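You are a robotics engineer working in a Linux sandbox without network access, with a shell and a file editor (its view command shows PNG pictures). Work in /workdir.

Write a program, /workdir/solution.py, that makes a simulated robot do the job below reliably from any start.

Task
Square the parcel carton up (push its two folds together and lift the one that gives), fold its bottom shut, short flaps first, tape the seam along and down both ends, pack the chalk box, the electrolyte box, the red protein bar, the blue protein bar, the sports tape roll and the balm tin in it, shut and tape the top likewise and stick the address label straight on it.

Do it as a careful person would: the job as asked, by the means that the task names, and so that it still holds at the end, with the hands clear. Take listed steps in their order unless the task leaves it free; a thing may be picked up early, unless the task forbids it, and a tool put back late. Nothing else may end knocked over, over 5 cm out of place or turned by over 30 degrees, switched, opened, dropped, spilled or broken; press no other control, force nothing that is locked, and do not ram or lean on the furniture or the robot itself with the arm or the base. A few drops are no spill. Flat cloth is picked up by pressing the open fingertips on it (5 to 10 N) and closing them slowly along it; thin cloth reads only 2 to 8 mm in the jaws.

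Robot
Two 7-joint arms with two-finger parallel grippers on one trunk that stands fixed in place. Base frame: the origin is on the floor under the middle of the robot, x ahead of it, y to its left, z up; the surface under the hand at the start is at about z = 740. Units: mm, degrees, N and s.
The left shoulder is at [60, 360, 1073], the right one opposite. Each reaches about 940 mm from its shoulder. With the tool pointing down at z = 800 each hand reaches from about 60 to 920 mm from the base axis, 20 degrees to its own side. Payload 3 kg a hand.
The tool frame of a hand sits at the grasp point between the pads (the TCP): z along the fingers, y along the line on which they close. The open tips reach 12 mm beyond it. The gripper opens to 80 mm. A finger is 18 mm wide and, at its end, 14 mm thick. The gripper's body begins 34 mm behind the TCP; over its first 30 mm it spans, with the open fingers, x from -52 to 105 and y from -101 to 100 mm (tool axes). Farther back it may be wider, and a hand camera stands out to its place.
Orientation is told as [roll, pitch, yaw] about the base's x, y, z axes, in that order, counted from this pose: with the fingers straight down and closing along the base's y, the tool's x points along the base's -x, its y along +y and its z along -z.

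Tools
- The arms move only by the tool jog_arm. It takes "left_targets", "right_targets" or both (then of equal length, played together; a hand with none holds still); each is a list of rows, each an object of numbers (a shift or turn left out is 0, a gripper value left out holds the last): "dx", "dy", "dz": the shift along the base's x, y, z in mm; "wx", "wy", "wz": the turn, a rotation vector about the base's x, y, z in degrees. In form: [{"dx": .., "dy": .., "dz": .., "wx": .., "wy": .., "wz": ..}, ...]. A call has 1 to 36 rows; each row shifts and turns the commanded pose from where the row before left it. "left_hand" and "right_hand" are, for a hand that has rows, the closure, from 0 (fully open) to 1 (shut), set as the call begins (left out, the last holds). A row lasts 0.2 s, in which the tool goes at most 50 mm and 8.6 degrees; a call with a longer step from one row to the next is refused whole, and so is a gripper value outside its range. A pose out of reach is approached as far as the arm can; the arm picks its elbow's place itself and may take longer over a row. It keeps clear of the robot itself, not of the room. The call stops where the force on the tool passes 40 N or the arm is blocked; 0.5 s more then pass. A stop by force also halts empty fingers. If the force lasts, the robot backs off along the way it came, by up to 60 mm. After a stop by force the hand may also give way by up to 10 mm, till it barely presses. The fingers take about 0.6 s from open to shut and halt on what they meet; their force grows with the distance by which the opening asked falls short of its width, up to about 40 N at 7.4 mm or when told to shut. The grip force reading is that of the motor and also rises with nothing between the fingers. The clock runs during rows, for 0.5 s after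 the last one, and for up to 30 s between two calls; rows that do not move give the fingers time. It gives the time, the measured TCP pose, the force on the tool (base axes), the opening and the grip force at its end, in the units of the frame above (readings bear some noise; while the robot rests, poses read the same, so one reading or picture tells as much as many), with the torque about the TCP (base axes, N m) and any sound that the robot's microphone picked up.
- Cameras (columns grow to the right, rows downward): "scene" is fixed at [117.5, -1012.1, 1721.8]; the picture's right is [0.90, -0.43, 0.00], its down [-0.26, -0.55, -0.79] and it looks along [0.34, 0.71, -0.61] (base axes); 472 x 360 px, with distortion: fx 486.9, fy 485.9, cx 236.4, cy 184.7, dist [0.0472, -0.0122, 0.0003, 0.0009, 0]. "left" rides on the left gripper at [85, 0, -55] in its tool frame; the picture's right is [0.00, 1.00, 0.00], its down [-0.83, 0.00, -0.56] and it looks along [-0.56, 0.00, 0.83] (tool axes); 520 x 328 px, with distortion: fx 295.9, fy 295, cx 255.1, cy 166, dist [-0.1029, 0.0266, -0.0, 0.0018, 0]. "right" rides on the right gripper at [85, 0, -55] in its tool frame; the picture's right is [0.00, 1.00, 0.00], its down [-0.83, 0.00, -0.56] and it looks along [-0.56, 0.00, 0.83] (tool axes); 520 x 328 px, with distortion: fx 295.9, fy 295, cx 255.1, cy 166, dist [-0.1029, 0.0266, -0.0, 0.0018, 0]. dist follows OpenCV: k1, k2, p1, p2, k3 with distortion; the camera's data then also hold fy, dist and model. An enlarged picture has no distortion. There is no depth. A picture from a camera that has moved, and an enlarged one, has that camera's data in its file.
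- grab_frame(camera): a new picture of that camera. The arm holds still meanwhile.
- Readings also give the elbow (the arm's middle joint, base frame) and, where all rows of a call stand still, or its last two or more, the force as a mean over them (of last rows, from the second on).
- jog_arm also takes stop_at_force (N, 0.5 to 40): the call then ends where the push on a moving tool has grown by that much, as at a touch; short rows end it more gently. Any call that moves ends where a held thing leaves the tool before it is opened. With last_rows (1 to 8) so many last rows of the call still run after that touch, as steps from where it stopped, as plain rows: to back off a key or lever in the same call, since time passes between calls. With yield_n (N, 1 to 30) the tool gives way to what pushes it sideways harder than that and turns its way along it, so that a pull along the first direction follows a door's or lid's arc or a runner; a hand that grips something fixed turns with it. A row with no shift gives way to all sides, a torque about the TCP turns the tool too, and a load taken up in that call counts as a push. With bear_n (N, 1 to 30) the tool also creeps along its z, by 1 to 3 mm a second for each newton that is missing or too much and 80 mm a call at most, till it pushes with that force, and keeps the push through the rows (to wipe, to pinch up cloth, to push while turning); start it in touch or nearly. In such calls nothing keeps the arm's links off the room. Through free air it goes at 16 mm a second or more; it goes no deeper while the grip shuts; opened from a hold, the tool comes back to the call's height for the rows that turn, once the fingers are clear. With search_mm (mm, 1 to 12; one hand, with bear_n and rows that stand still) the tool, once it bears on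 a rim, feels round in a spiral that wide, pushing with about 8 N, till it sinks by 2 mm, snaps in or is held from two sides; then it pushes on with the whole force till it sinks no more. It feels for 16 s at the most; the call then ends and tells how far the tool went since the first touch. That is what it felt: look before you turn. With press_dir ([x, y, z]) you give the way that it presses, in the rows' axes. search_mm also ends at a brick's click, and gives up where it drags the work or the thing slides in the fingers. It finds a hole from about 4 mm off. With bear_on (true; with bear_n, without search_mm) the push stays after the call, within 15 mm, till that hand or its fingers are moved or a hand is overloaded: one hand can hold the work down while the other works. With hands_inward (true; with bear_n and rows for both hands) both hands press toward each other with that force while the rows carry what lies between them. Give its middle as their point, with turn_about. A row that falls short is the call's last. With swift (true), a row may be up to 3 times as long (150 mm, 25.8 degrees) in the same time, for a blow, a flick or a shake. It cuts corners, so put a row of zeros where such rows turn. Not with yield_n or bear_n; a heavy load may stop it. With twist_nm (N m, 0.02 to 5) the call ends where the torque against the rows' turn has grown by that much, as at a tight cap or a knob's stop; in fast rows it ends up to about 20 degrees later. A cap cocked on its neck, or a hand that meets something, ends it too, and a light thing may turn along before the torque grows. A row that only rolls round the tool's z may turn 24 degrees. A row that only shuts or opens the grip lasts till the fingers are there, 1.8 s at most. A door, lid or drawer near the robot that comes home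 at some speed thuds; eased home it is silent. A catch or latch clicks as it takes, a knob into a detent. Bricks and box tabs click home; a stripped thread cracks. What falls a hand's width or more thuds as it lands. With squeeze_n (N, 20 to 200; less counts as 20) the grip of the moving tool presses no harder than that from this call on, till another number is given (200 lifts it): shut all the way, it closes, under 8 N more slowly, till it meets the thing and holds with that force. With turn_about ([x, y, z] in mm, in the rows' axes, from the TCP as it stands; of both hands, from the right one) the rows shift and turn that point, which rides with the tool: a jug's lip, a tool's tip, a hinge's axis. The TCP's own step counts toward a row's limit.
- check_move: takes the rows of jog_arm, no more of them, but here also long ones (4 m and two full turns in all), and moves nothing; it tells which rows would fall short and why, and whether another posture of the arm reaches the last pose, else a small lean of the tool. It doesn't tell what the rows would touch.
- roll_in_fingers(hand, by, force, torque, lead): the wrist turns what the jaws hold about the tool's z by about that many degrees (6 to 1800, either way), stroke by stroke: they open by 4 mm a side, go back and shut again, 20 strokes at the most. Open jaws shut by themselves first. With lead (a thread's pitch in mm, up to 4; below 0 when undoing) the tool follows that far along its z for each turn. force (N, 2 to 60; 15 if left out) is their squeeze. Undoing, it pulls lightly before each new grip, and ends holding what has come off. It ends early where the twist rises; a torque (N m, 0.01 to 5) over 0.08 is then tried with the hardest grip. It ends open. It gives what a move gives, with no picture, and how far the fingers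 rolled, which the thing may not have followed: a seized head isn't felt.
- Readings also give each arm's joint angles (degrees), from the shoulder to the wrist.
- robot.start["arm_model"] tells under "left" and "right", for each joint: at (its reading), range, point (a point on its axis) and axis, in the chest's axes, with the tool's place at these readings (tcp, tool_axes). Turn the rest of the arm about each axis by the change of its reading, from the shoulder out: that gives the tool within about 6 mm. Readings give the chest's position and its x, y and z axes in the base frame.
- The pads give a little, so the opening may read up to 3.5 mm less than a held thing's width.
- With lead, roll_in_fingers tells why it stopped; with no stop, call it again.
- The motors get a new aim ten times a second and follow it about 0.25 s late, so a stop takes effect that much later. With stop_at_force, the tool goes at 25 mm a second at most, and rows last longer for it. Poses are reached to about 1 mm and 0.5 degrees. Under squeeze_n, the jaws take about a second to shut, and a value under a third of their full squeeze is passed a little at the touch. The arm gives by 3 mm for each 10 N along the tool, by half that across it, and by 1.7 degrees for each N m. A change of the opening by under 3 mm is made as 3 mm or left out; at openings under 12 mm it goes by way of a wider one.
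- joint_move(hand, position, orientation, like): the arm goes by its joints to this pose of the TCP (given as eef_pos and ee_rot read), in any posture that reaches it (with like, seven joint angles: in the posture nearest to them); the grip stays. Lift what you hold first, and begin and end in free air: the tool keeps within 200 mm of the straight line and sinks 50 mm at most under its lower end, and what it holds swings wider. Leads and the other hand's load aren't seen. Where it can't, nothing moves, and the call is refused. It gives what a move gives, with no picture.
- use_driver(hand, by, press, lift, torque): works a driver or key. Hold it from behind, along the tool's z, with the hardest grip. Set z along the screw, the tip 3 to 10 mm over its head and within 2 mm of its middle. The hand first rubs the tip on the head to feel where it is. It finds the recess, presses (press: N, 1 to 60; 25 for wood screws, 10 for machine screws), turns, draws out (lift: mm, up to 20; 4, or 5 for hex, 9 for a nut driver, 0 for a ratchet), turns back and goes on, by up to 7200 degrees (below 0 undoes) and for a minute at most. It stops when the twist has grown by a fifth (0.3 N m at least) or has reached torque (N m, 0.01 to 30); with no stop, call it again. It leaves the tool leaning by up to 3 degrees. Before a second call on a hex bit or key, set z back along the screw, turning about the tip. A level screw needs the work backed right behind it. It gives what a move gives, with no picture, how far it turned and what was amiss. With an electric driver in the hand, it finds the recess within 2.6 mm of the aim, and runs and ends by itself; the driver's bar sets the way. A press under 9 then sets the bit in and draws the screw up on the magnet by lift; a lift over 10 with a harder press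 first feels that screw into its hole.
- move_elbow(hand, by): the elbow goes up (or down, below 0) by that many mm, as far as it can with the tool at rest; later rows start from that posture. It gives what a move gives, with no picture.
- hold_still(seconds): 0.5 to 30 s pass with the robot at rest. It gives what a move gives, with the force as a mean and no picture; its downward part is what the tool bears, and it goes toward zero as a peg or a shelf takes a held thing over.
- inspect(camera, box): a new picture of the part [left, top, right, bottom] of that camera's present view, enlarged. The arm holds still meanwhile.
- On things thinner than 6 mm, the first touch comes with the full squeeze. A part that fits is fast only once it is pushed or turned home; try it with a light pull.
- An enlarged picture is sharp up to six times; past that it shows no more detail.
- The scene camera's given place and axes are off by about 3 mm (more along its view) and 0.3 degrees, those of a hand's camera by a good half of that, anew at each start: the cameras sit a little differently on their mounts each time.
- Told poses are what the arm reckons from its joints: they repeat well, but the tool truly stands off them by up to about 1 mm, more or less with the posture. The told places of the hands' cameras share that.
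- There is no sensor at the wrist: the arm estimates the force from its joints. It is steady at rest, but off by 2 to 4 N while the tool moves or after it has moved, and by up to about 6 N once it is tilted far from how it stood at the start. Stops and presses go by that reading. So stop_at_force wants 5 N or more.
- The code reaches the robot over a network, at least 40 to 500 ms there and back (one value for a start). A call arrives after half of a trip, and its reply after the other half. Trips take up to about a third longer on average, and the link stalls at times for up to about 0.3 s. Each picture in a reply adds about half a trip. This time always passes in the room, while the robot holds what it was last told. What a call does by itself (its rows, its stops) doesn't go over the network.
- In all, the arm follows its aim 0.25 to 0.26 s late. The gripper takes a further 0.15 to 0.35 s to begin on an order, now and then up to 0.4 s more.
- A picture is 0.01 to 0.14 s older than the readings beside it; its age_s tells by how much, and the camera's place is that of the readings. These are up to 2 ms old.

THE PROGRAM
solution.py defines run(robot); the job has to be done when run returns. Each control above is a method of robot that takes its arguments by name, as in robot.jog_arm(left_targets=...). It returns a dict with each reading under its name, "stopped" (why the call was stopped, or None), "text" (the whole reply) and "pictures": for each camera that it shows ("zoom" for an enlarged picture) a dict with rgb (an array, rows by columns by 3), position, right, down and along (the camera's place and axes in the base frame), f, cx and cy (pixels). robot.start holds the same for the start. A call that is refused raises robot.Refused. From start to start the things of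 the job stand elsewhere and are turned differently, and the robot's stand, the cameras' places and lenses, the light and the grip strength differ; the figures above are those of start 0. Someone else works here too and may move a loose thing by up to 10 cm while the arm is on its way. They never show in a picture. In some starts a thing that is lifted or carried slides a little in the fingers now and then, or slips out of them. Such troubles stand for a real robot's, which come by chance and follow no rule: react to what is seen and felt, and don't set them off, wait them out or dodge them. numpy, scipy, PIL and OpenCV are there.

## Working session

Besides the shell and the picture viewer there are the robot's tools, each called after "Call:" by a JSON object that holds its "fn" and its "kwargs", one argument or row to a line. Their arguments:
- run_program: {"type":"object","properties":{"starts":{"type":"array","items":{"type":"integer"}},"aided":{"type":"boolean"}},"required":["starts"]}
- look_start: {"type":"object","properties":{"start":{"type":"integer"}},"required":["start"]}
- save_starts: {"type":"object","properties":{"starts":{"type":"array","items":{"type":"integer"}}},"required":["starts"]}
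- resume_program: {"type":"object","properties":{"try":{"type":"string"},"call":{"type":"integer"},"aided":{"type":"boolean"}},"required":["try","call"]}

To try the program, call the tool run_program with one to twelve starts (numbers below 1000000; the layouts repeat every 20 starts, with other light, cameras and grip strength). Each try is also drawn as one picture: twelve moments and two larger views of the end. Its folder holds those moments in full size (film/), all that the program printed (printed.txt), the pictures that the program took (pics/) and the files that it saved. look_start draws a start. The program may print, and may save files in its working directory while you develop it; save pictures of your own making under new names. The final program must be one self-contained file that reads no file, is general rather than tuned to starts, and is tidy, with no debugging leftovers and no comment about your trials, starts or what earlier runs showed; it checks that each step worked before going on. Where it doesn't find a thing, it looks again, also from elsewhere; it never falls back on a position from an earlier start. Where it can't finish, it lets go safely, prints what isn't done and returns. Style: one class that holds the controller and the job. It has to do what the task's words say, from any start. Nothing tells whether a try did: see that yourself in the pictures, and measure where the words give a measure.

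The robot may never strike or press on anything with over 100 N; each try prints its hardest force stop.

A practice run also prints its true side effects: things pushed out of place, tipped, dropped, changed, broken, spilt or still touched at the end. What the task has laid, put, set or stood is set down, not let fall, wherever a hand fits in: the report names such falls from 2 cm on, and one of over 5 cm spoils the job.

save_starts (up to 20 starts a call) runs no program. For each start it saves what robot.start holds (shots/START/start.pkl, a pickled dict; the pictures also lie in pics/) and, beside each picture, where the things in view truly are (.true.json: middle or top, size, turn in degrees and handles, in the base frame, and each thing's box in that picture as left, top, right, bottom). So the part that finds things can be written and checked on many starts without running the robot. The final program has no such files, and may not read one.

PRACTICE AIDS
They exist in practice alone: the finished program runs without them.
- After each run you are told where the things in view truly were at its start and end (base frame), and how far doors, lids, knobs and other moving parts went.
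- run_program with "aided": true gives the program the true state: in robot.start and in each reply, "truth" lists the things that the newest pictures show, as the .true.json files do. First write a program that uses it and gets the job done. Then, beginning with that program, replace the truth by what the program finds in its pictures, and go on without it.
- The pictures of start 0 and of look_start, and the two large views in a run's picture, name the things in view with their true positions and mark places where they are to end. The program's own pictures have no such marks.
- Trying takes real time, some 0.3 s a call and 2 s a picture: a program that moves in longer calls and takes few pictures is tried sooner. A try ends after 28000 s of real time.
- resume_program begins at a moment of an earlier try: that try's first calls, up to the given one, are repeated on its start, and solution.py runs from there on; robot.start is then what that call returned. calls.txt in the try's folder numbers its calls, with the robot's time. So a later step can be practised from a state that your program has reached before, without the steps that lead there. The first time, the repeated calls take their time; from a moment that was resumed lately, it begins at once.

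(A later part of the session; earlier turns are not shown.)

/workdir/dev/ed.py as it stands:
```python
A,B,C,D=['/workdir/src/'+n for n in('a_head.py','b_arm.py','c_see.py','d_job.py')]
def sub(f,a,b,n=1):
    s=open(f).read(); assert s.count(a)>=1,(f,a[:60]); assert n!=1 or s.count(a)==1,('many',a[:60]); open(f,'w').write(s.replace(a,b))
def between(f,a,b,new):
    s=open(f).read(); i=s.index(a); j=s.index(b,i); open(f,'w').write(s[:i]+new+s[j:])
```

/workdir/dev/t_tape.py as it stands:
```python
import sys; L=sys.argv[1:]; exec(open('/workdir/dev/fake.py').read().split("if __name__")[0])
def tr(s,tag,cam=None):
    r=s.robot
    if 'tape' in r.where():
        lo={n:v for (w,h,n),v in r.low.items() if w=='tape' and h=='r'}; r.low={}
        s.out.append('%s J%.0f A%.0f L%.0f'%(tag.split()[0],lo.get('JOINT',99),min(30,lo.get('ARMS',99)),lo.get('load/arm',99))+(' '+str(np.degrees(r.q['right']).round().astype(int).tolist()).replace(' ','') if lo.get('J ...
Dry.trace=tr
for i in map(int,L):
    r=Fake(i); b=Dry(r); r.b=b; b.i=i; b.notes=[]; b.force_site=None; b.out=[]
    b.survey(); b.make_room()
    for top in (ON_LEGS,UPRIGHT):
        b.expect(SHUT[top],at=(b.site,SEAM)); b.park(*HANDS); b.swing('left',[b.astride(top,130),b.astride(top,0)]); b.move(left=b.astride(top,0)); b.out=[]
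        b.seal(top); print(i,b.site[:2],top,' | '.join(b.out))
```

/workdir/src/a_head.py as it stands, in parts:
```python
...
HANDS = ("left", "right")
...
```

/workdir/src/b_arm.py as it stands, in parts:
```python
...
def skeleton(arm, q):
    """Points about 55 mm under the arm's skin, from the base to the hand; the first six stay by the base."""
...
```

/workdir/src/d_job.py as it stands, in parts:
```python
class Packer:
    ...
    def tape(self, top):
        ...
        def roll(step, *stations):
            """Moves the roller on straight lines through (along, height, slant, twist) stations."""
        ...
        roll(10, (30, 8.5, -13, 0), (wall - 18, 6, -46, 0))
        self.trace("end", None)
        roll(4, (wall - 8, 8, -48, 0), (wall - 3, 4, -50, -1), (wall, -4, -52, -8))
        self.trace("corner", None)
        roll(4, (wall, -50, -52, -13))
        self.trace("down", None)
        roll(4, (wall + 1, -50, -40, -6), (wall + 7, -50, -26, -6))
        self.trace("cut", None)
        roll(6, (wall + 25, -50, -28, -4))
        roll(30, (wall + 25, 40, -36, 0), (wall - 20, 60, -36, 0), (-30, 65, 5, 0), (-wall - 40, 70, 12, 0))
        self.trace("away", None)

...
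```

```bash
cd /workdir && python3 - <<'E'
exec(open('/workdir/dev/ed.py').read())
sub(D,"""        roll(6, (wall + 25, -50, -28, -4))
        roll(30, (wall + 25, 40, -36, 0), (wall - 20, 60, -36, 0), (-30, 65, 5, 0), (-wall - 40, 70, 12, 0))
""","""        roll(6, (wall + 22, -50, -30, -4))
        roll(30, (wall + 14, -5, -44, 0), (wall + 8, 26, -44, 0), (wall - 20, 30, -44, 0), (-30, 32, 5, 0),
             (-wall - 40, 50, 12, 0))
""")
sub('/workdir/dev/t_tape.py',"if lo.get('JOINT',99)<9 else ''))","if lo.get('JOINT',99)<9 else ''))\n        if tag=='down':\n            a,c=[skeleton(r.arms[h],r.q[h][None])[0] for h in HANDS]; d=np.linalg.norm(c[10:,None]-a,axis=2); i,j=np.unravel_index(d.argmin(),d.shape); s.out.append(f'r{i+10}{c[i+10].round()} l{j}{a[j].round()} ql{np.degrees(r.q[\"left\"]).round()}')")
E
python3 dev/t_tape.py 6 0 17
```

```text
6 [480. -35.] 189 wall J24 A30 L191 | up J24 A30 L159 | over J29 A30 L162 | felt J32 A30 L170 | top J27 A30 L80 | brace J99 A30 L99 | end J26 A30 L33 | corner J41 A-0 L35 | down J49 A-5 L34 | r17[ 126.  178. 1061.] l0[ 105.  284. 1073.] ql[ -31.   44.   64.  109.   -8.   70. -116.] | cut J21 A-2 L34 | away J-40 A18 L34 [83,-38,-78,129,-135,-5,104]
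6 [480. -35.] 105 wall J7 A30 L191 [-85,85,80,141,-150,24,81] | up J8 A30 L159 [-86,81,85,141,-141,21,83] | over J19 A30 L162 | felt J21 A30 L170 | top J19 A30 L80 | brace J99 A30 L99 | end J20 A19 L33 | corner J40 A-1 L35 | down J41 A-0 L34 | r17[126. 178. 977.] l0[  95.  279. 1073.] ql[ -24.   48.   54.  109.  -10.   62. -119.] | cut J23 A11 L34 | away J23 A7 L34
0 [545.  20.] 189 wall J26 A30 L191 | up J26 A30 L159 | over J30 A30 L162 | felt J35 A30 L170 | top J29 A30 L80 | brace J99 A30 L99 | end J29 A25 L16 | corner J45 A-4 L16 | down J42 A-9 L34 | r17[ 191.  233. 1061.] l0[ 102.  283. 1073.] ql[ -28.   46.   57.   97.   -9.   78. -122.] | cut J35 A-5 L31 | away J23 A14 L14
0 [545.  20.] 105 wall J10 A30 L191 | up J11 A30 L159 | over J20 A30 L162 | felt J21 A30 L170 | top J19 A30 L80 | brace J99 A30 L99 | end J20 A15 L29 | corner J36 A-1 L35 | down J35 A-1 L34 | r17[191. 233. 977.] l0[  95.  279. 1073.] ql[ -23.   51.   50.   98.  -11.   70. -125.] | cut J29 A11 L34 | away J12 A5 L21
17 [530.   5.] 189 wall J25 A30 L191 | up J26 A30 L159 | over J30 A30 L162 | felt J35 A30 L170 | top J29 A30 L80 | brace J99 A30 L99 | end J29 A25 L24 | corner J47 A-5 L25 | down J44 A-11 L34 | r17[ 176.  218. 1061.] l0[ 102.  282. 1073.] ql[ -28.   45.   58.  100.   -8.   76. -121.] | cut J33 A-7 L34 | away J26 A13 L22
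17 [530.   5.] 105 wall J9 A30 L191 [-73,84,81,131,-150,25,85] | up J10 A30 L159 | over J20 A30 L162 | felt J21 A30 L170 | top J19 A30 L80 | brace J99 A30 L99 | end J20 A15 L33 | corner J37 A-4 L35 | down J36 A-3 L34 | r17[176. 218. 977.] l0[  96.  279. 1073.] ql[ -24.   51.   52.  101.  -11.   69. -123.] | cut J28 A9 L34 | away J16 A3 L31
```

```bash
cd /workdir && wc -l src/*.py && cat src/a_head.py
```

```text
  139 src/a_head.py
   86 src/b_arm.py
  298 src/c_see.py
  967 src/d_job.py
 1490 total
"""Erects, packs, tapes and labels a parcel carton with two arms.

Lengths are in mm, angles in degrees. A hand's pose is (place of the TCP, tool axes); a thing's pose is (x, y, yaw).
At the carton, s runs along its seam to the robot's left, and far runs across the seam, away from the robot.
"""
from collections import namedtuple
from functools import partial

import cv2
import numpy as np
from scipy.optimize import minimize
from scipy.spatial import cKDTree
from scipy.spatial.transform import Rotation

HANDS = ("left", "right")
X, Y, Z = np.eye(3)
DOWN = np.diag([-1.0, 1.0, -1.0])   # the tool's axes at roll = pitch = yaw = 0
CAMERA = np.array([85.0, 0, -55])   # in the tool's axes
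TABLE = 740.0

Arm = namedtuple("Arm", "at low high points axes tcp tool")
View = namedtuple("View", "colour warmth eye lens")
Thing = namedtuple("Thing", "shape weights patch starts bodies ground least")
Load = namedtuple("Load", "name seat grip points width")    # the last two: its outline and its width in the jaws
Item = namedtuple("Item", "length width height colour side floor middle reach tilt")


class Trouble(Exception):
    """A step did not work."""


# ---- geometry ----

def vec(*a):
    return np.array(a, float)


def unit(v):
    return np.asarray(v, float) / np.linalg.norm(v)


def sin(deg):
    return np.sin(np.radians(deg))


def cos(deg):
    return np.cos(np.radians(deg))


def level(deg):
    """The horizontal direction with this heading."""
    return vec(cos(deg), sin(deg), 0)


def heading(v):
    return float(np.degrees(np.arctan2(v[1], v[0])))


def wrap(deg, period=360):
    return (deg + period / 2) % period - period / 2


def rot(axis, deg):
    return Rotation.from_rotvec(unit(axis) * deg, degrees=True).as_matrix()


def frame(z, y):
    """Axes with this z, and y as near to the given one as may be."""
    z = unit(z)
    y = unit(y - z * (y @ z))
    return np.column_stack([np.cross(y, z), y, z])


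def lean(toward, deg, camera_behind=True):
    """Fingers down, tips leaning toward a direction, jaws closing level; the camera ahead or behind."""
    y = np.cross(Z, toward)
    return frame(toward * sin(deg) - Z * cos(deg), y if camera_behind else -y)


def viewpoint(target, toward, slant, distance):
    """The hand's pose in which its camera looks at a target, slanting so many degrees from plumb toward a direction."""
    tool = lean(toward, slant - 34)
    return target - (toward * sin(slant) - Z * cos(slant)) * distance - tool @ CAMERA, tool


def touching(spot, outward, tool):
    """The pose in which the foremost corner of the shut fingers lies on a spot of a face."""
    corner = vec(9, 14, 12) * np.clip(-tool.T @ outward / 0.15, -1, 1)
    return spot - tool @ vec(corner[0], corner[1], 12), tool


def between(a, b, step, turn):
    """How many steps lead from pose a to pose b."""
    angle = np.degrees(Rotation.from_matrix(b[1] @ a[1].T).magnitude())
    return max(1, int(np.ceil(np.linalg.norm(b[0] - a[0]) / step)), int(np.ceil(angle / turn)))


def blend(a, b, n):
    """n poses that lead evenly from a to b."""
    turn = Rotation.from_matrix(b[1] @ a[1].T).as_rotvec()
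    return [(a[0] + (b[0] - a[0]) * k, Rotation.from_rotvec(turn * k).as_matrix() @ a[1])
            for k in np.arange(1, n + 1) / n]


def shifted(pose, by):
    return pose[0] + by, pose[1]


def placed(points, pose):
    """Points given in a thing's own axes, when it stands on the table at a pose."""
    c, s = cos(pose[2]), sin(pose[2])
    return np.asarray(points) @ [[c, s, 0], [-s, c, 0], [0, 0, 1]] + (*pose[:2], TABLE)


def moved(grip, seat, goal):
    """Where a hand's grip on a thing comes to be, when that goes from one pose to another."""
    turn = rot(Z, goal[2] - seat[2])
    return vec(*goal[:2], 0) + turn @ (grip[0] - (*seat[:2], 0)), turn @ grip[1]


def block(length, width, low, high, at=(0, 0)):
    return np.array([[at[0] + i * length / 2, at[1] + j * width / 2, z]
                     for z in (low, high) for i in (-1, 1) for j in (-1, 1)], float)


def disc(diameter, low, high, at=(0, 0)):
    return np.array([level(a) * diameter / 2 + (*at, z) for z in (low, high) for a in range(0, 360, 20)])


def distance(points, bodies, pose):
    """How far points keep from a thing, whose bodies are (x, y, half length, half width, rounding, height, taper)."""
    x, y, z = np.moveaxis((points - (*pose[:2], TABLE)) @ rot(Z, pose[2]), -1, 0)
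    gaps = []
    for u, v, length, width, rounding, height, taper in bodies:
        a, b = abs(x - u) - length + taper * z, abs(y - v) - width
        beside = np.hypot(a.clip(0), b.clip(0)) + np.maximum(a, b).clip(None, 0) - rounding
        gaps.append(np.maximum(beside, z - height))
    return np.min(gaps, axis=0)
```

```bash
cd /workdir && cat src/b_arm.py
```

```text
# ---- the arms: each function works on many postures at once ----

def hull(opening):
    """Points on the outside of a hand, in the tool's axes."""
    return np.vstack([block(18, opening + 28, 12, 12), block(20, opening + 50, -20, -20),
                      *[block(50, width, -100, -37) for width in (204, 140, 70)], block(26, 36, -80, -44, (-39, 0)),
                      block(25, 25, -77, -53, (92, 0)), disc(100, -150, -150)[:18:2], disc(140, -230, -230)[:18:2]])


def read_arm(model, chest):
    low, high = np.radians(model["range"]).T
    low[3] = max(low[3], 0.4)       # the robot does not stretch an arm any farther
    return Arm(np.radians(model["at"]), low, high, np.array(model["point"]) + chest,
               np.array([unit(a) for a in model["axis"]]), np.array(model["tcp"]) + chest,
               Rotation.from_matrix(np.array(model["tool_axes"]).T).as_matrix())


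def forward(arm, q):
    """The TCP, the tool's axes, and a point on and the direction of each joint's axis."""
    R, shift = np.tile(np.eye(3), (len(q), 1, 1)), np.zeros((len(q), 3))
    points, axes = [], []
    for k in range(7):
        points.append(R @ arm.points[k] + shift)
        axes.append(R @ arm.axes[k])
        turn = Rotation.from_rotvec(np.outer(q[:, k] - arm.at[k], arm.axes[k])).as_matrix()
        shift = shift + np.einsum("nij,nj->ni", R, arm.points[k] - turn @ arm.points[k])
        R = R @ turn
    return R @ arm.tcp + shift, R @ arm.tool, np.stack(points, 1), np.stack(axes, 1)


def skeleton(arm, q):
    """Points about 55 mm under the arm's skin, from the base to the hand; the first six stay by the base."""
    tcp, R, points, axes = forward(arm, q)
    back, across = R[:, :, 2], R[:, :, 1]
    knots = [points[:, 0] - 300 * Z, points[:, 0], points[:, 3], points[:, 4] + 40 * axes[:, 5], tcp - 240 * back,
             tcp - 70 * back, tcp - 70 * back + 55 * across, tcp - 70 * back - 55 * across]
    shoulder = [points[:, 0] + k * axes[:, 1] for k in (-88, 88)]
    return np.stack(shoulder + [a + (b - a) * k for a, b in zip(knots, knots[1:]) for k in (0.25, 0.5, 0.75, 1)], 1)


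def solve(arm, pose, q, rounds, other):
    """Postures near q for the pose, and the room they leave to the joint limits and to both arms."""
    for k in range(rounds + 1):
        tcp, R, points, axes = forward(arm, q)
        miss = np.hstack([(pose[0] - tcp) / 300, Rotation.from_matrix(pose[1] @ R.transpose(0, 2, 1)).as_rotvec()])
        if k == rounds:
            break
        J = np.concatenate([np.cross(axes, tcp[:, None] - points) / 300, axes], 2).transpose(0, 2, 1)
        inverse = J.transpose(0, 2, 1) @ np.linalg.inv(J @ J.transpose(0, 2, 1) + 1e-3 * np.eye(6))
        dq = (inverse @ miss[..., None])[..., 0]
        if k < rounds - 3:
            away = np.exp((arm.low - q) / 0.3) - np.exp((q - arm.high) / 0.3)
            dq += 0.1 * ((np.eye(7) - inverse @ J) @ away[..., None])[..., 0]
        dq *= np.minimum(1, 0.4 / np.maximum(1e-9, abs(dq).max(1)))[:, None]
        q = np.clip(q + dq, arm.low, arm.high)
    room = np.degrees(np.minimum(q - arm.low, arm.high - q)).min(1)
    room -= np.maximum(0, 300 * np.linalg.norm(miss, axis=1) - 2)
    own = skeleton(arm, q)
    apart = np.linalg.norm(own[:, 10:, None] - other, axis=3).min((1, 2))
    folded = np.linalg.norm(own[:, 13:, None] - own[:, None, 2:6], axis=3).min((1, 2))
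    elbow_up = points[:, 3, 2] - points[:, 0, 2]
    return q, np.min([room, (apart - 120) / 2, (folded - 120) / 2, elbow_up / 2], axis=0)


def best_posture(arm, path, near, other, keep):
    """The room that the best posture leaves along a path, and that posture at its first pose.

    With keep, only postures of the same kind as near are tried.
    """
    seeds = np.random.default_rng(0).uniform(0.6 * arm.low, 0.6 * arm.high, (24, 7))
    seeds[:, :3] = seeds[:, :3] * 0.6 + vec(0, 0.5, 0)
    if keep:
        seeds = near + 0.2 * seeds[:8]
    first, room = solve(arm, path[0], np.vstack([near, seeds]), 30, other)
    if not keep:    # a wrist that is stuck at one end of its range may do better from the other
        first[:, 6] = np.where(first[:, 6] > arm.high[6] - 0.05, arm.low[6] + 0.3, first[:, 6])
        first, room = solve(arm, path[0], first, 15, other)
    q = first
    for a, b in zip(path, path[1:]):
        for pose in blend(a, b, between(a, b, 80, 20)):
            q, now = solve(arm, pose, q, 6, other)
            room = np.minimum(room, now)
    best = np.argmax(np.minimum(room, 35) - 2 * abs(first - near)[:, :5].sum(1) - 20 * (first[:, 1] < -0.8))
    return room[best], first[best]
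```

```bash
cd /workdir && cat src/c_see.py
```

```text
# ---- seeing ----

TINTS = {   # log(red / green) and log(blue / green), once the camera's cast is taken out
    "table": [(-0.22, 0.115), (-0.29, 0.14)],
    "grey": [(0, 0)],
    "card": [(0.19, -0.275), (0.25, -0.4)],
    "red": [(0.3, 0), (0.6, 0), (1, -0.05)],
    "green": [(-0.25, -0.2), (-0.5, -0.35), (-0.8, -0.6)],
    "blue": [(-0.25, 0.3), (-0.45, 0.48), (-0.75, 0.58)],
    "purple": [(0.2, 0.3), (0.28, 0.6)],
    "yellow": [(0.12, -0.6), (0.17, -0.9), (0.2, -1.4)],
    "orange": [(0.35, -0.6), (0.42, -0.85)],
    "white": [], "black": [], "hidden": []}
COLOURS = list(TINTS)
FINGER = [block(25, 21, -12, 13, (0, 7)), np.vstack([block(25, 18, -12, 0, (0, 10)), block(28, 28, -40, -25, (0, 18))])]


def tints(picture):
    """A picture's lens, and the tint and the lightness of each pixel once it is freed of distortion."""
    K = np.array([[picture["f"], 0, picture["cx"]], [0, picture["fy"], picture["cy"]], [0, 0, 1]])
    rgb = cv2.undistort(picture["rgb"], K, np.array(picture["dist"]))
    logs = np.log(cv2.GaussianBlur(rgb.astype(np.float32), (0, 0), 0.9) + 4)
    return K, logs[..., ::2] - logs[..., 1:2], logs[..., 1]


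def rise(profile):
    """Where a profile rises most steeply."""
    slope = np.gradient(profile)
    around = np.argmax(slope[3:-3]) + np.arange(7)
    return np.average(around, weights=slope[around].clip(0) ** 2 + 1e-9)


def calibrate(pictures):
    """A hand camera's colour cast, the table's lightness in it, and how far it sits off its given place.

    The pictures show the table, and the wide open fingers, whose dark tips tell where the camera sits.
    """
    lenses, tint, light = map(np.array, zip(*map(tints, pictures)))
    table = (tint[..., 0] < -0.1) & (tint[..., 1] > -0.05)
    (f, _, cx), (_, _, cy) = lenses[0][:2]
    mean = np.exp(light).mean(0)

    def span(centre, a, b):
        return slice(int(centre + f * a), int(centre + f * b))

    rows, left, right = span(cy, 0.23, 0.345), span(cx, -0.44, -0.31), span(cx, 0.31, 0.45)
    top = rows.start + np.mean([rise(-mean[rows, span(cx, a, a + 0.05)].mean(1)) for a in (-0.5, 0.45)])
    profile = mean[span(top, 0.065, 0.1)].mean(0)
    left, right = left.start + rise(profile[left]), right.start + rise(-profile[right])
    depth = 75.8 * f / (right - left)
    off = vec((cx - (left + right) / 2) * depth / f, 26.9 - (top - cy) * (depth - 3) / f, 100 - depth)
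    return np.median(tint[table], axis=0) - TINTS["table"][0], np.median(light[table]), off * (abs(off).max() < 6)


def sort_colours(picture, calibration, hand, opening):
    """A view: the picture of a hand at a pose, with each pixel sorted under one of the colours."""
    cast, lightness, off = calibration
    K, tint, light = tints(picture)
    kinds, samples = zip(*[(k, t) for k, name in enumerate(COLOURS) for t in TINTS[name]])
    colour = np.array(kinds, np.uint8)[((tint[:, :, None] - cast - samples) ** 2).sum(3).argmin(2)]
    grey = colour == COLOURS.index("grey")
    colour[grey & (light > lightness + 0.3)] = COLOURS.index("white")
    colour[(grey & (light < lightness - 0.6)) | (light + tint[..., 0].clip(0) < lightness - 1.5)] = COLOURS.index("black")
    axes = np.array([picture["right"], picture["down"], picture["along"]])
    view = View(colour, tint[..., 0] - tint[..., 1], picture["position"] + off @ axes, K @ axes)
    for side in (1, -1):
        for part in FINGER:
            outline = project(view, hand[0] + ((part + Y * opening / 2) * (1, side, 1)) @ hand[1].T)
            cv2.fillConvexPoly(colour, cv2.convexHull(outline.astype(np.int32)), COLOURS.index("hidden"))
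    return view


def carried(view, now, then):
    """A hand's view, as if the hand and what it holds were still at an earlier pose."""
    turn = then[1] @ now[1].T
    return view._replace(eye=then[0] + turn @ (view.eye - now[0]), lens=view.lens @ turn.T)


def project(view, points):
    p = (points - view.eye) @ view.lens.T
    return p[..., :2] / np.maximum(p[..., 2:], 5)


def ground(view, pixels, height):
    """Where the rays of these pixels meet the level at a height over the table."""
    rays = np.c_[pixels, np.ones(len(pixels))] @ np.linalg.inv(view.lens).T
    return view.eye + rays * (TABLE + height - view.eye[2]) / np.minimum(rays[:, 2:], -0.05)


def sight_line(view, pose):
    """The lowest points of the line from the middle of a pose to a view's eye."""
    foot = vec(*pose[:2], TABLE + 8)
    return foot + np.outer(range(0, 50, 8), (view.eye - foot) / (view.eye - foot)[2])


def shows(view, *colours):
    return np.isin(view.colour, [COLOURS.index(c) for c in colours])


def patches(view, colours, height, least, most):
    """The places, at a height, of the largest patches in these colours whose area in square mm lies in a range."""
    mask = cv2.morphologyEx(shows(view, *colours).astype(np.uint8), cv2.MORPH_OPEN, np.ones((3, 3)))
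    stats, middles = cv2.connectedComponentsWithStats(mask)[2:]
    places = ground(view, middles[1:], height)
    areas = stats[1:, 4] * abs(np.cross(*[ground(view, middles[1:] + d, height) - places for d in np.eye(2)])[:, 2])
    return [places[k] for k in np.argsort(-areas) if least < areas[k] < most][:8]


def silhouette(view, parts, pose):
    """A window of a view around convex parts at a pose, and how far they cover each pixel in it, up to 255."""
    outlines = [project(view, placed(part, pose)) for part in parts]
    points, size = np.vstack(outlines), view.colour.shape[::-1]
    low = np.clip(points.min(0) - 8, 0, np.subtract(size, 1)).astype(int)
    high = np.clip(points.max(0) + 9, low + 1, size).astype(int)
    cover = np.zeros((high - low)[::-1], np.uint8)
    for outline in outlines:
        cv2.fillConvexPoly(cover, cv2.convexHull(((outline - low) * 16).astype(np.int32)), 255, cv2.LINE_AA, 4)
    return np.s_[low[1]:high[1], low[0]:high[0]], cover


def share(view, parts, pose, *colours):
    """How much of what is seen of convex parts at a pose shows these colours."""
    window, cover = silhouette(view, parts, pose)
    seen = (cover > 127) & ~shows(view, "hidden")[window]
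    return shows(view, *colours)[window][seen].sum() / (seen.sum() + 20)


def taped(view, stations, pose):
    """How much warmer the carton's colour is on the seam's line than beside it, at (along, height) stations."""
    points = [[(along, across, height) for across in (-58, -46, -12, -6, 6, 12, 46, 58)] for along, height in stations]
    warmth = cv2.remap(view.warmth, project(view, placed(points, pose)).astype(np.float32), None, cv2.INTER_LINEAR)
    return warmth[:, 2:6].mean(1) - warmth[:, [0, 1, 6, 7]].mean(1)


def fit(views, thing, guess, rigid=False):
    """Moves a thing's silhouette from a guess to where it covers its colours best.

    Gives the quality of the match, up to 1, and the pose; what follows the yaw in it are the shape's arguments,
    which a rigid fit leaves as they are.
    """
    values = np.array([thing.weights[c] for c in COLOURS], np.float32)
    evidence = [cv2.GaussianBlur(values[view.colour], (0, 0), 1) for view in views]

    def cost(free):
        pose = np.r_[free, guess[len(free):]]
        parts = thing.shape(*pose[3:])
        found = [silhouette(view, parts, pose) for view in views]
        return abs(pose - guess).sum() - sum((e[w] * cover).sum() for e, (w, cover) in zip(evidence, found)) / 255

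    free = vec(*guess[:3 if rigid else None])
    for size in (12, -6, 3, -1.5):
        simplex = free + size * np.vstack([0 * free, np.eye(len(free))])
        free = minimize(cost, free, method="Nelder-Mead",
                        options=dict(initial_simplex=simplex, xatol=abs(size) / 12, fatol=np.inf)).x
    pose = np.r_[free, guess[len(free):]]
    right = wrong = 0
    for view, e in zip(views, evidence):
        window, cover = silhouette(view, thing.shape(*pose[3:]), pose)
        inside = cover > 127
        ring = (cv2.dilate(cover, np.ones((15, 15))) > 127) & (cv2.dilate(cover, np.ones((3, 3))) < 128)
        right += e[window][inside].clip(0).sum()
        wrong += -e[window][inside].clip(None, 0).sum() + e[window][ring].clip(0).sum()
    return right / (right + wrong + 40), pose


def search(view, thing):
    """All matches of a thing in a view, as fit gives them; a small thing must be in full view and lie on the table."""
    matches = []
    for place in patches(view, *thing.patch):
        for start in thing.starts:
            quality, pose = fit([view], thing, np.r_[place[:2] + start[:2], start[2:]])
            if thing.ground:
                points = project(view, placed(np.vstack(thing.shape()), pose))
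                whole = points.min() > 0 and (points < view.colour.shape[::-1]).all()
                window, cover = silhouette(view, thing.shape(), pose)
                around = (cover < 128) & ~shows(view, "hidden")[window]
                quality *= whole * (shows(view, "hidden")[window][cover > 127].sum() < 0.2 * (cover > 127).sum())
                quality *= min(1, shows(view, "table", "card")[window][around].sum() / (around.sum() + 1) / thing.ground)
            matches.append((quality, pose))
    return matches


def table_corners(views):
    """The near right and the far left corner of the table, as far as views show it within reach."""
    grid = np.moveaxis(np.mgrid[250:950:10, -700:700:10, TABLE:TABLE + 1][..., 0], 0, -1)
    bare = np.zeros(grid.shape[:2], np.uint8)
    for view in views:
        mask = cv2.morphologyEx(shows(view, "table").astype(np.uint8), cv2.MORPH_OPEN, np.ones((7, 7)))
        bare |= cv2.remap(mask, project(view, grid).astype(np.float32), None, cv2.INTER_NEAREST)
    labels, stats = cv2.connectedComponentsWithStats(bare, connectivity=4)[1:3]
    return np.percentile(grid[labels == 1 + np.argmax(stats[1:, 4]), :2], [1, 99], axis=0)


# ---- the things ----

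ON_LEGS, UPRIGHT = 189, 105         # the height of the carton's upper hinges: on its open top flaps, or on its bottom
GUN_GRIP = vec(-45, -17.5, 29)      # in the gun's axes: x toward the roller, y toward the blade's side
GUN_ROLLER = vec(141.5, -50.5, 29)
GUN_TOOL = rot(Y, -24) @ np.diag([1.0, -1.0, -1.0])
GUN_HULL = np.vstack([disc(116, 0, 58, (35, 8.5))[::3], block(26, 26, 0, 56, GUN_ROLLER[:2]),
                      [(-155, -17, 12), (-100, -17, 12), (90, -20, 0)]])
GUN_HAND = GUN_GRIP + hull(50) @ GUN_TOOL.T
BRACE_POSTURE = (-30, 42, 65, 105, -3, 68, -116)
TAPE_POSTURE = (-86, 58, 98, 131, -112, 16, 70)
PARK_POSTURE = (10, -38, -4, 135, 6, 78, -64)

# The items go on two piles, one on each side of the seam: floor is the height that one lies at, middle and reach
# are how far its middle and the TCP are off the seam, and tilt is how far the fingers lean toward the near wall.
ITEMS = {
    "chalk box": Item(70, 50, 34, "white", 1, 4, 46, 23, -3),
    "electrolyte box": Item(82, 46, 26, "green", -1, 4, 38, 38, 12),
    "red protein bar": Item(90, 32, 19, "red", -1, 30, 36, 37, 12),
    "blue protein bar": Item(90, 32, 19, "blue", -1, 49, 36, 37, 12),
    "sports tape roll": Item(52, 52, 25, "purple", 1, 38, 40, 36, 10),
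    "balm tin": Item(52, 52, 22, "yellow", 1, 63, 40, 38, 12)}


def weights(rest, **given):
    """How much each colour speaks for a thing."""
    return {**dict.fromkeys(COLOURS, rest), "table": -1, "hidden": 0, **given}


def tube(slant, height):
    """The four walls of the carton, sheared to a slant and standing on end."""
    corners = [121.5 * i * X + 87.5 * j * level(slant) for i, j in ((1, 1), (1, -1), (-1, -1), (-1, 1))]
    return [np.array([a, b, a + Z * height, b + Z * height]) for a, b in zip(corners, corners[1:] + corners[:1])]


def lying_tube(slant):
    return [wall[:, [0, 2, 1]] + (0, -135.5, 1.5 + 87.5 * sin(slant)) for wall in tube(slant, 271)]


def flap(top, outward, angle):
    """The flap on the side with this heading, folded in by an angle."""
    reach, width = (121.5, 170) if outward % 180 == 0 else (87, 240)
    out, side = level(outward), level(outward + 90)
    return np.array([out * reach + side * k * width / 2 + Z * (top - 2) + r * (Z * cos(angle) - out * sin(angle))
                     for k in (-1, 1) for r in (0, 85)])


def open_carton(top, *angles):
    """The walls, with the near and the far flap and, if there are four angles, the left and the right one."""
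    return [block(246, 177, 0, top - 2)] + [flap(top, *both) for both in zip((90, 270, 0, 180), angles)]


def carton(shape, starts, length, width, height):
    return Thing(shape, weights(-0.2, card=1, orange=0.3, yellow=0), (["card"], height / 2, 15000, 1e6), starts,
                 [(0, 0, length / 2, width / 2, 0, height, 0)], 0, 0.85)


def item(it):
    round_one = it.length == it.width
    parts = [disc(it.length, 0, it.height) if round_one else block(it.length, it.width, 0, it.height)]
    printed = dict(white=0, grey=int(it.colour == "white"), black=0)
    return Thing(lambda: parts, weights(-1, **{**printed, it.colour: 1}), ([it.colour], it.height / 2, 300, 12000),
                 [(0, 0, yaw) for yaw in ((0,) if round_one else (0, 60, 120))],
                 [(0, 0, it.length / 2, it.width / 2, 0, it.height, 0)], 0.6, 0.76 if it.colour == "white" else 0.65)


FLAT = carton(lambda: [block(410, 101, 0, 9), block(404, 271, 0, 9)], [(0, 0, -90)], 410, 271, 12)
LYING_TUBE = carton(lying_tube, [(0, 0, -90, 45)], 370, 271, 150)
STANDING_TUBE = carton(partial(tube, height=271), [(0, 0, 115, 50), (0, 0, 115, 90)], 330, 180, 271)
ON_ITS_SIDE = carton(lambda: [block(246, 189, 0, 177)], [(0, 0, -70)], 246, 189, 177)
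OPEN = {top: carton(partial(open_carton, top), [(0, 0, 115, 0, 0, 0, 0)], 246, 177, top + 84)
        for top in (ON_LEGS, UPRIGHT)}
HALF_OPEN = {top: thing._replace(starts=[(0, 0, 115, 0, 0)]) for top, thing in OPEN.items()}
SHUT = {top: carton(lambda top=top: [block(246, 177, 0, top)], [(0, 0, 115)], 246, 177, top) for top in OPEN}
THINGS = {
    "carton": FLAT,
    "tape gun": Thing(lambda: [disc(75, 53, 54, (35, 8.5)), block(130, 21, 12, 46, (-87, -17.5))],
                      weights(-0.5, red=1), (["red"], 53, 3000, 9000), [(-35, -8, 0)],
                      [(-88, -17.5, 65, 11, 0, 46, 0), (35, 8.5, 0, 0, 55, 56, 0), (135, -42, 8, 8, 12, 55, 0)], 0.2, 0.85),
    "label": Thing(lambda: [block(114, 76, 75, 75)], weights(-1, white=1, grey=-0.1), (["white"], 75, 3000, 12000),
                   [(0, 0, 0)], [(26, 0, 59, 60, 0, 75, 0), (0, 0, 57, 38, 0, 75, 0)], 0.05, 0.9),
    "leaflet": Thing(lambda: [np.vstack([block(0, 420, 0, 0, (-96, 0)), block(0, 420, 265, 265)])],
                     weights(0, white=1, card=0.5, orange=0.5), (["white"], 0, 15000, 1e6), [(0, 0, 0)],
                     [(0, 0, 96, 215, 0, 265, 0.36)], 0, 0.92),
    **{name: item(it) for name, it in ITEMS.items()}}

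STUCK_LABEL = THINGS["label"]._replace(shape=lambda: [block(114, 76, UPRIGHT, UPRIGHT)])

SURVEY = [((480, 400), (480, -400)), ((760, 380), (740, -80)), ((700, 60), (700, -460))]   # for each hand to look at
BEST_SITE = vec(520, -20, TABLE)
OUTLINE = np.vstack([block(246, width, 0, 0) for width in (177, 90, 0)] + [block(120, 177, 0, 0)])
WORK_ROOM = np.vstack([   # the outermost places of the carton and of the hands at work on it, in its axes
    block(364, 132, 0, 0), block(310, 166, 0, 0), block(250, 196, 0, 0), block(120, 196, 0, 0),
    *[block(60, width, 42, 42, (-200, 0)) for width in (60, 140, 210)],
    [(-262, -88, 55), (-275, 112, 65), (-387, -95, 111), (-376, -148, 217), (-251, -189, 182), (-175, -189, 160),
     (-124, -189, 207), (48, -206, 113)]])
SEAM = 117                          # the heading of the seam that suits both arms


def leeway(name, pose, sites, work=WORK_ROOM, form=OPEN[UPRIGHT]):
    """How far a thing at a pose keeps from the work at each site, and the hand that takes it from the carton there."""
    hand = placed(disc(190, 60, 60)[:18] if name in ITEMS else GUN_HAND, pose) - sites[:, None] * (1, 1, 0)
    return np.minimum(distance(sites[:, None] + work @ rot(Z, SEAM).T, THINGS[name].bodies, pose).min(1) - 5,
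                      distance(hand, form.bodies, (0, 0, SEAM)).min(1) - 5)
```

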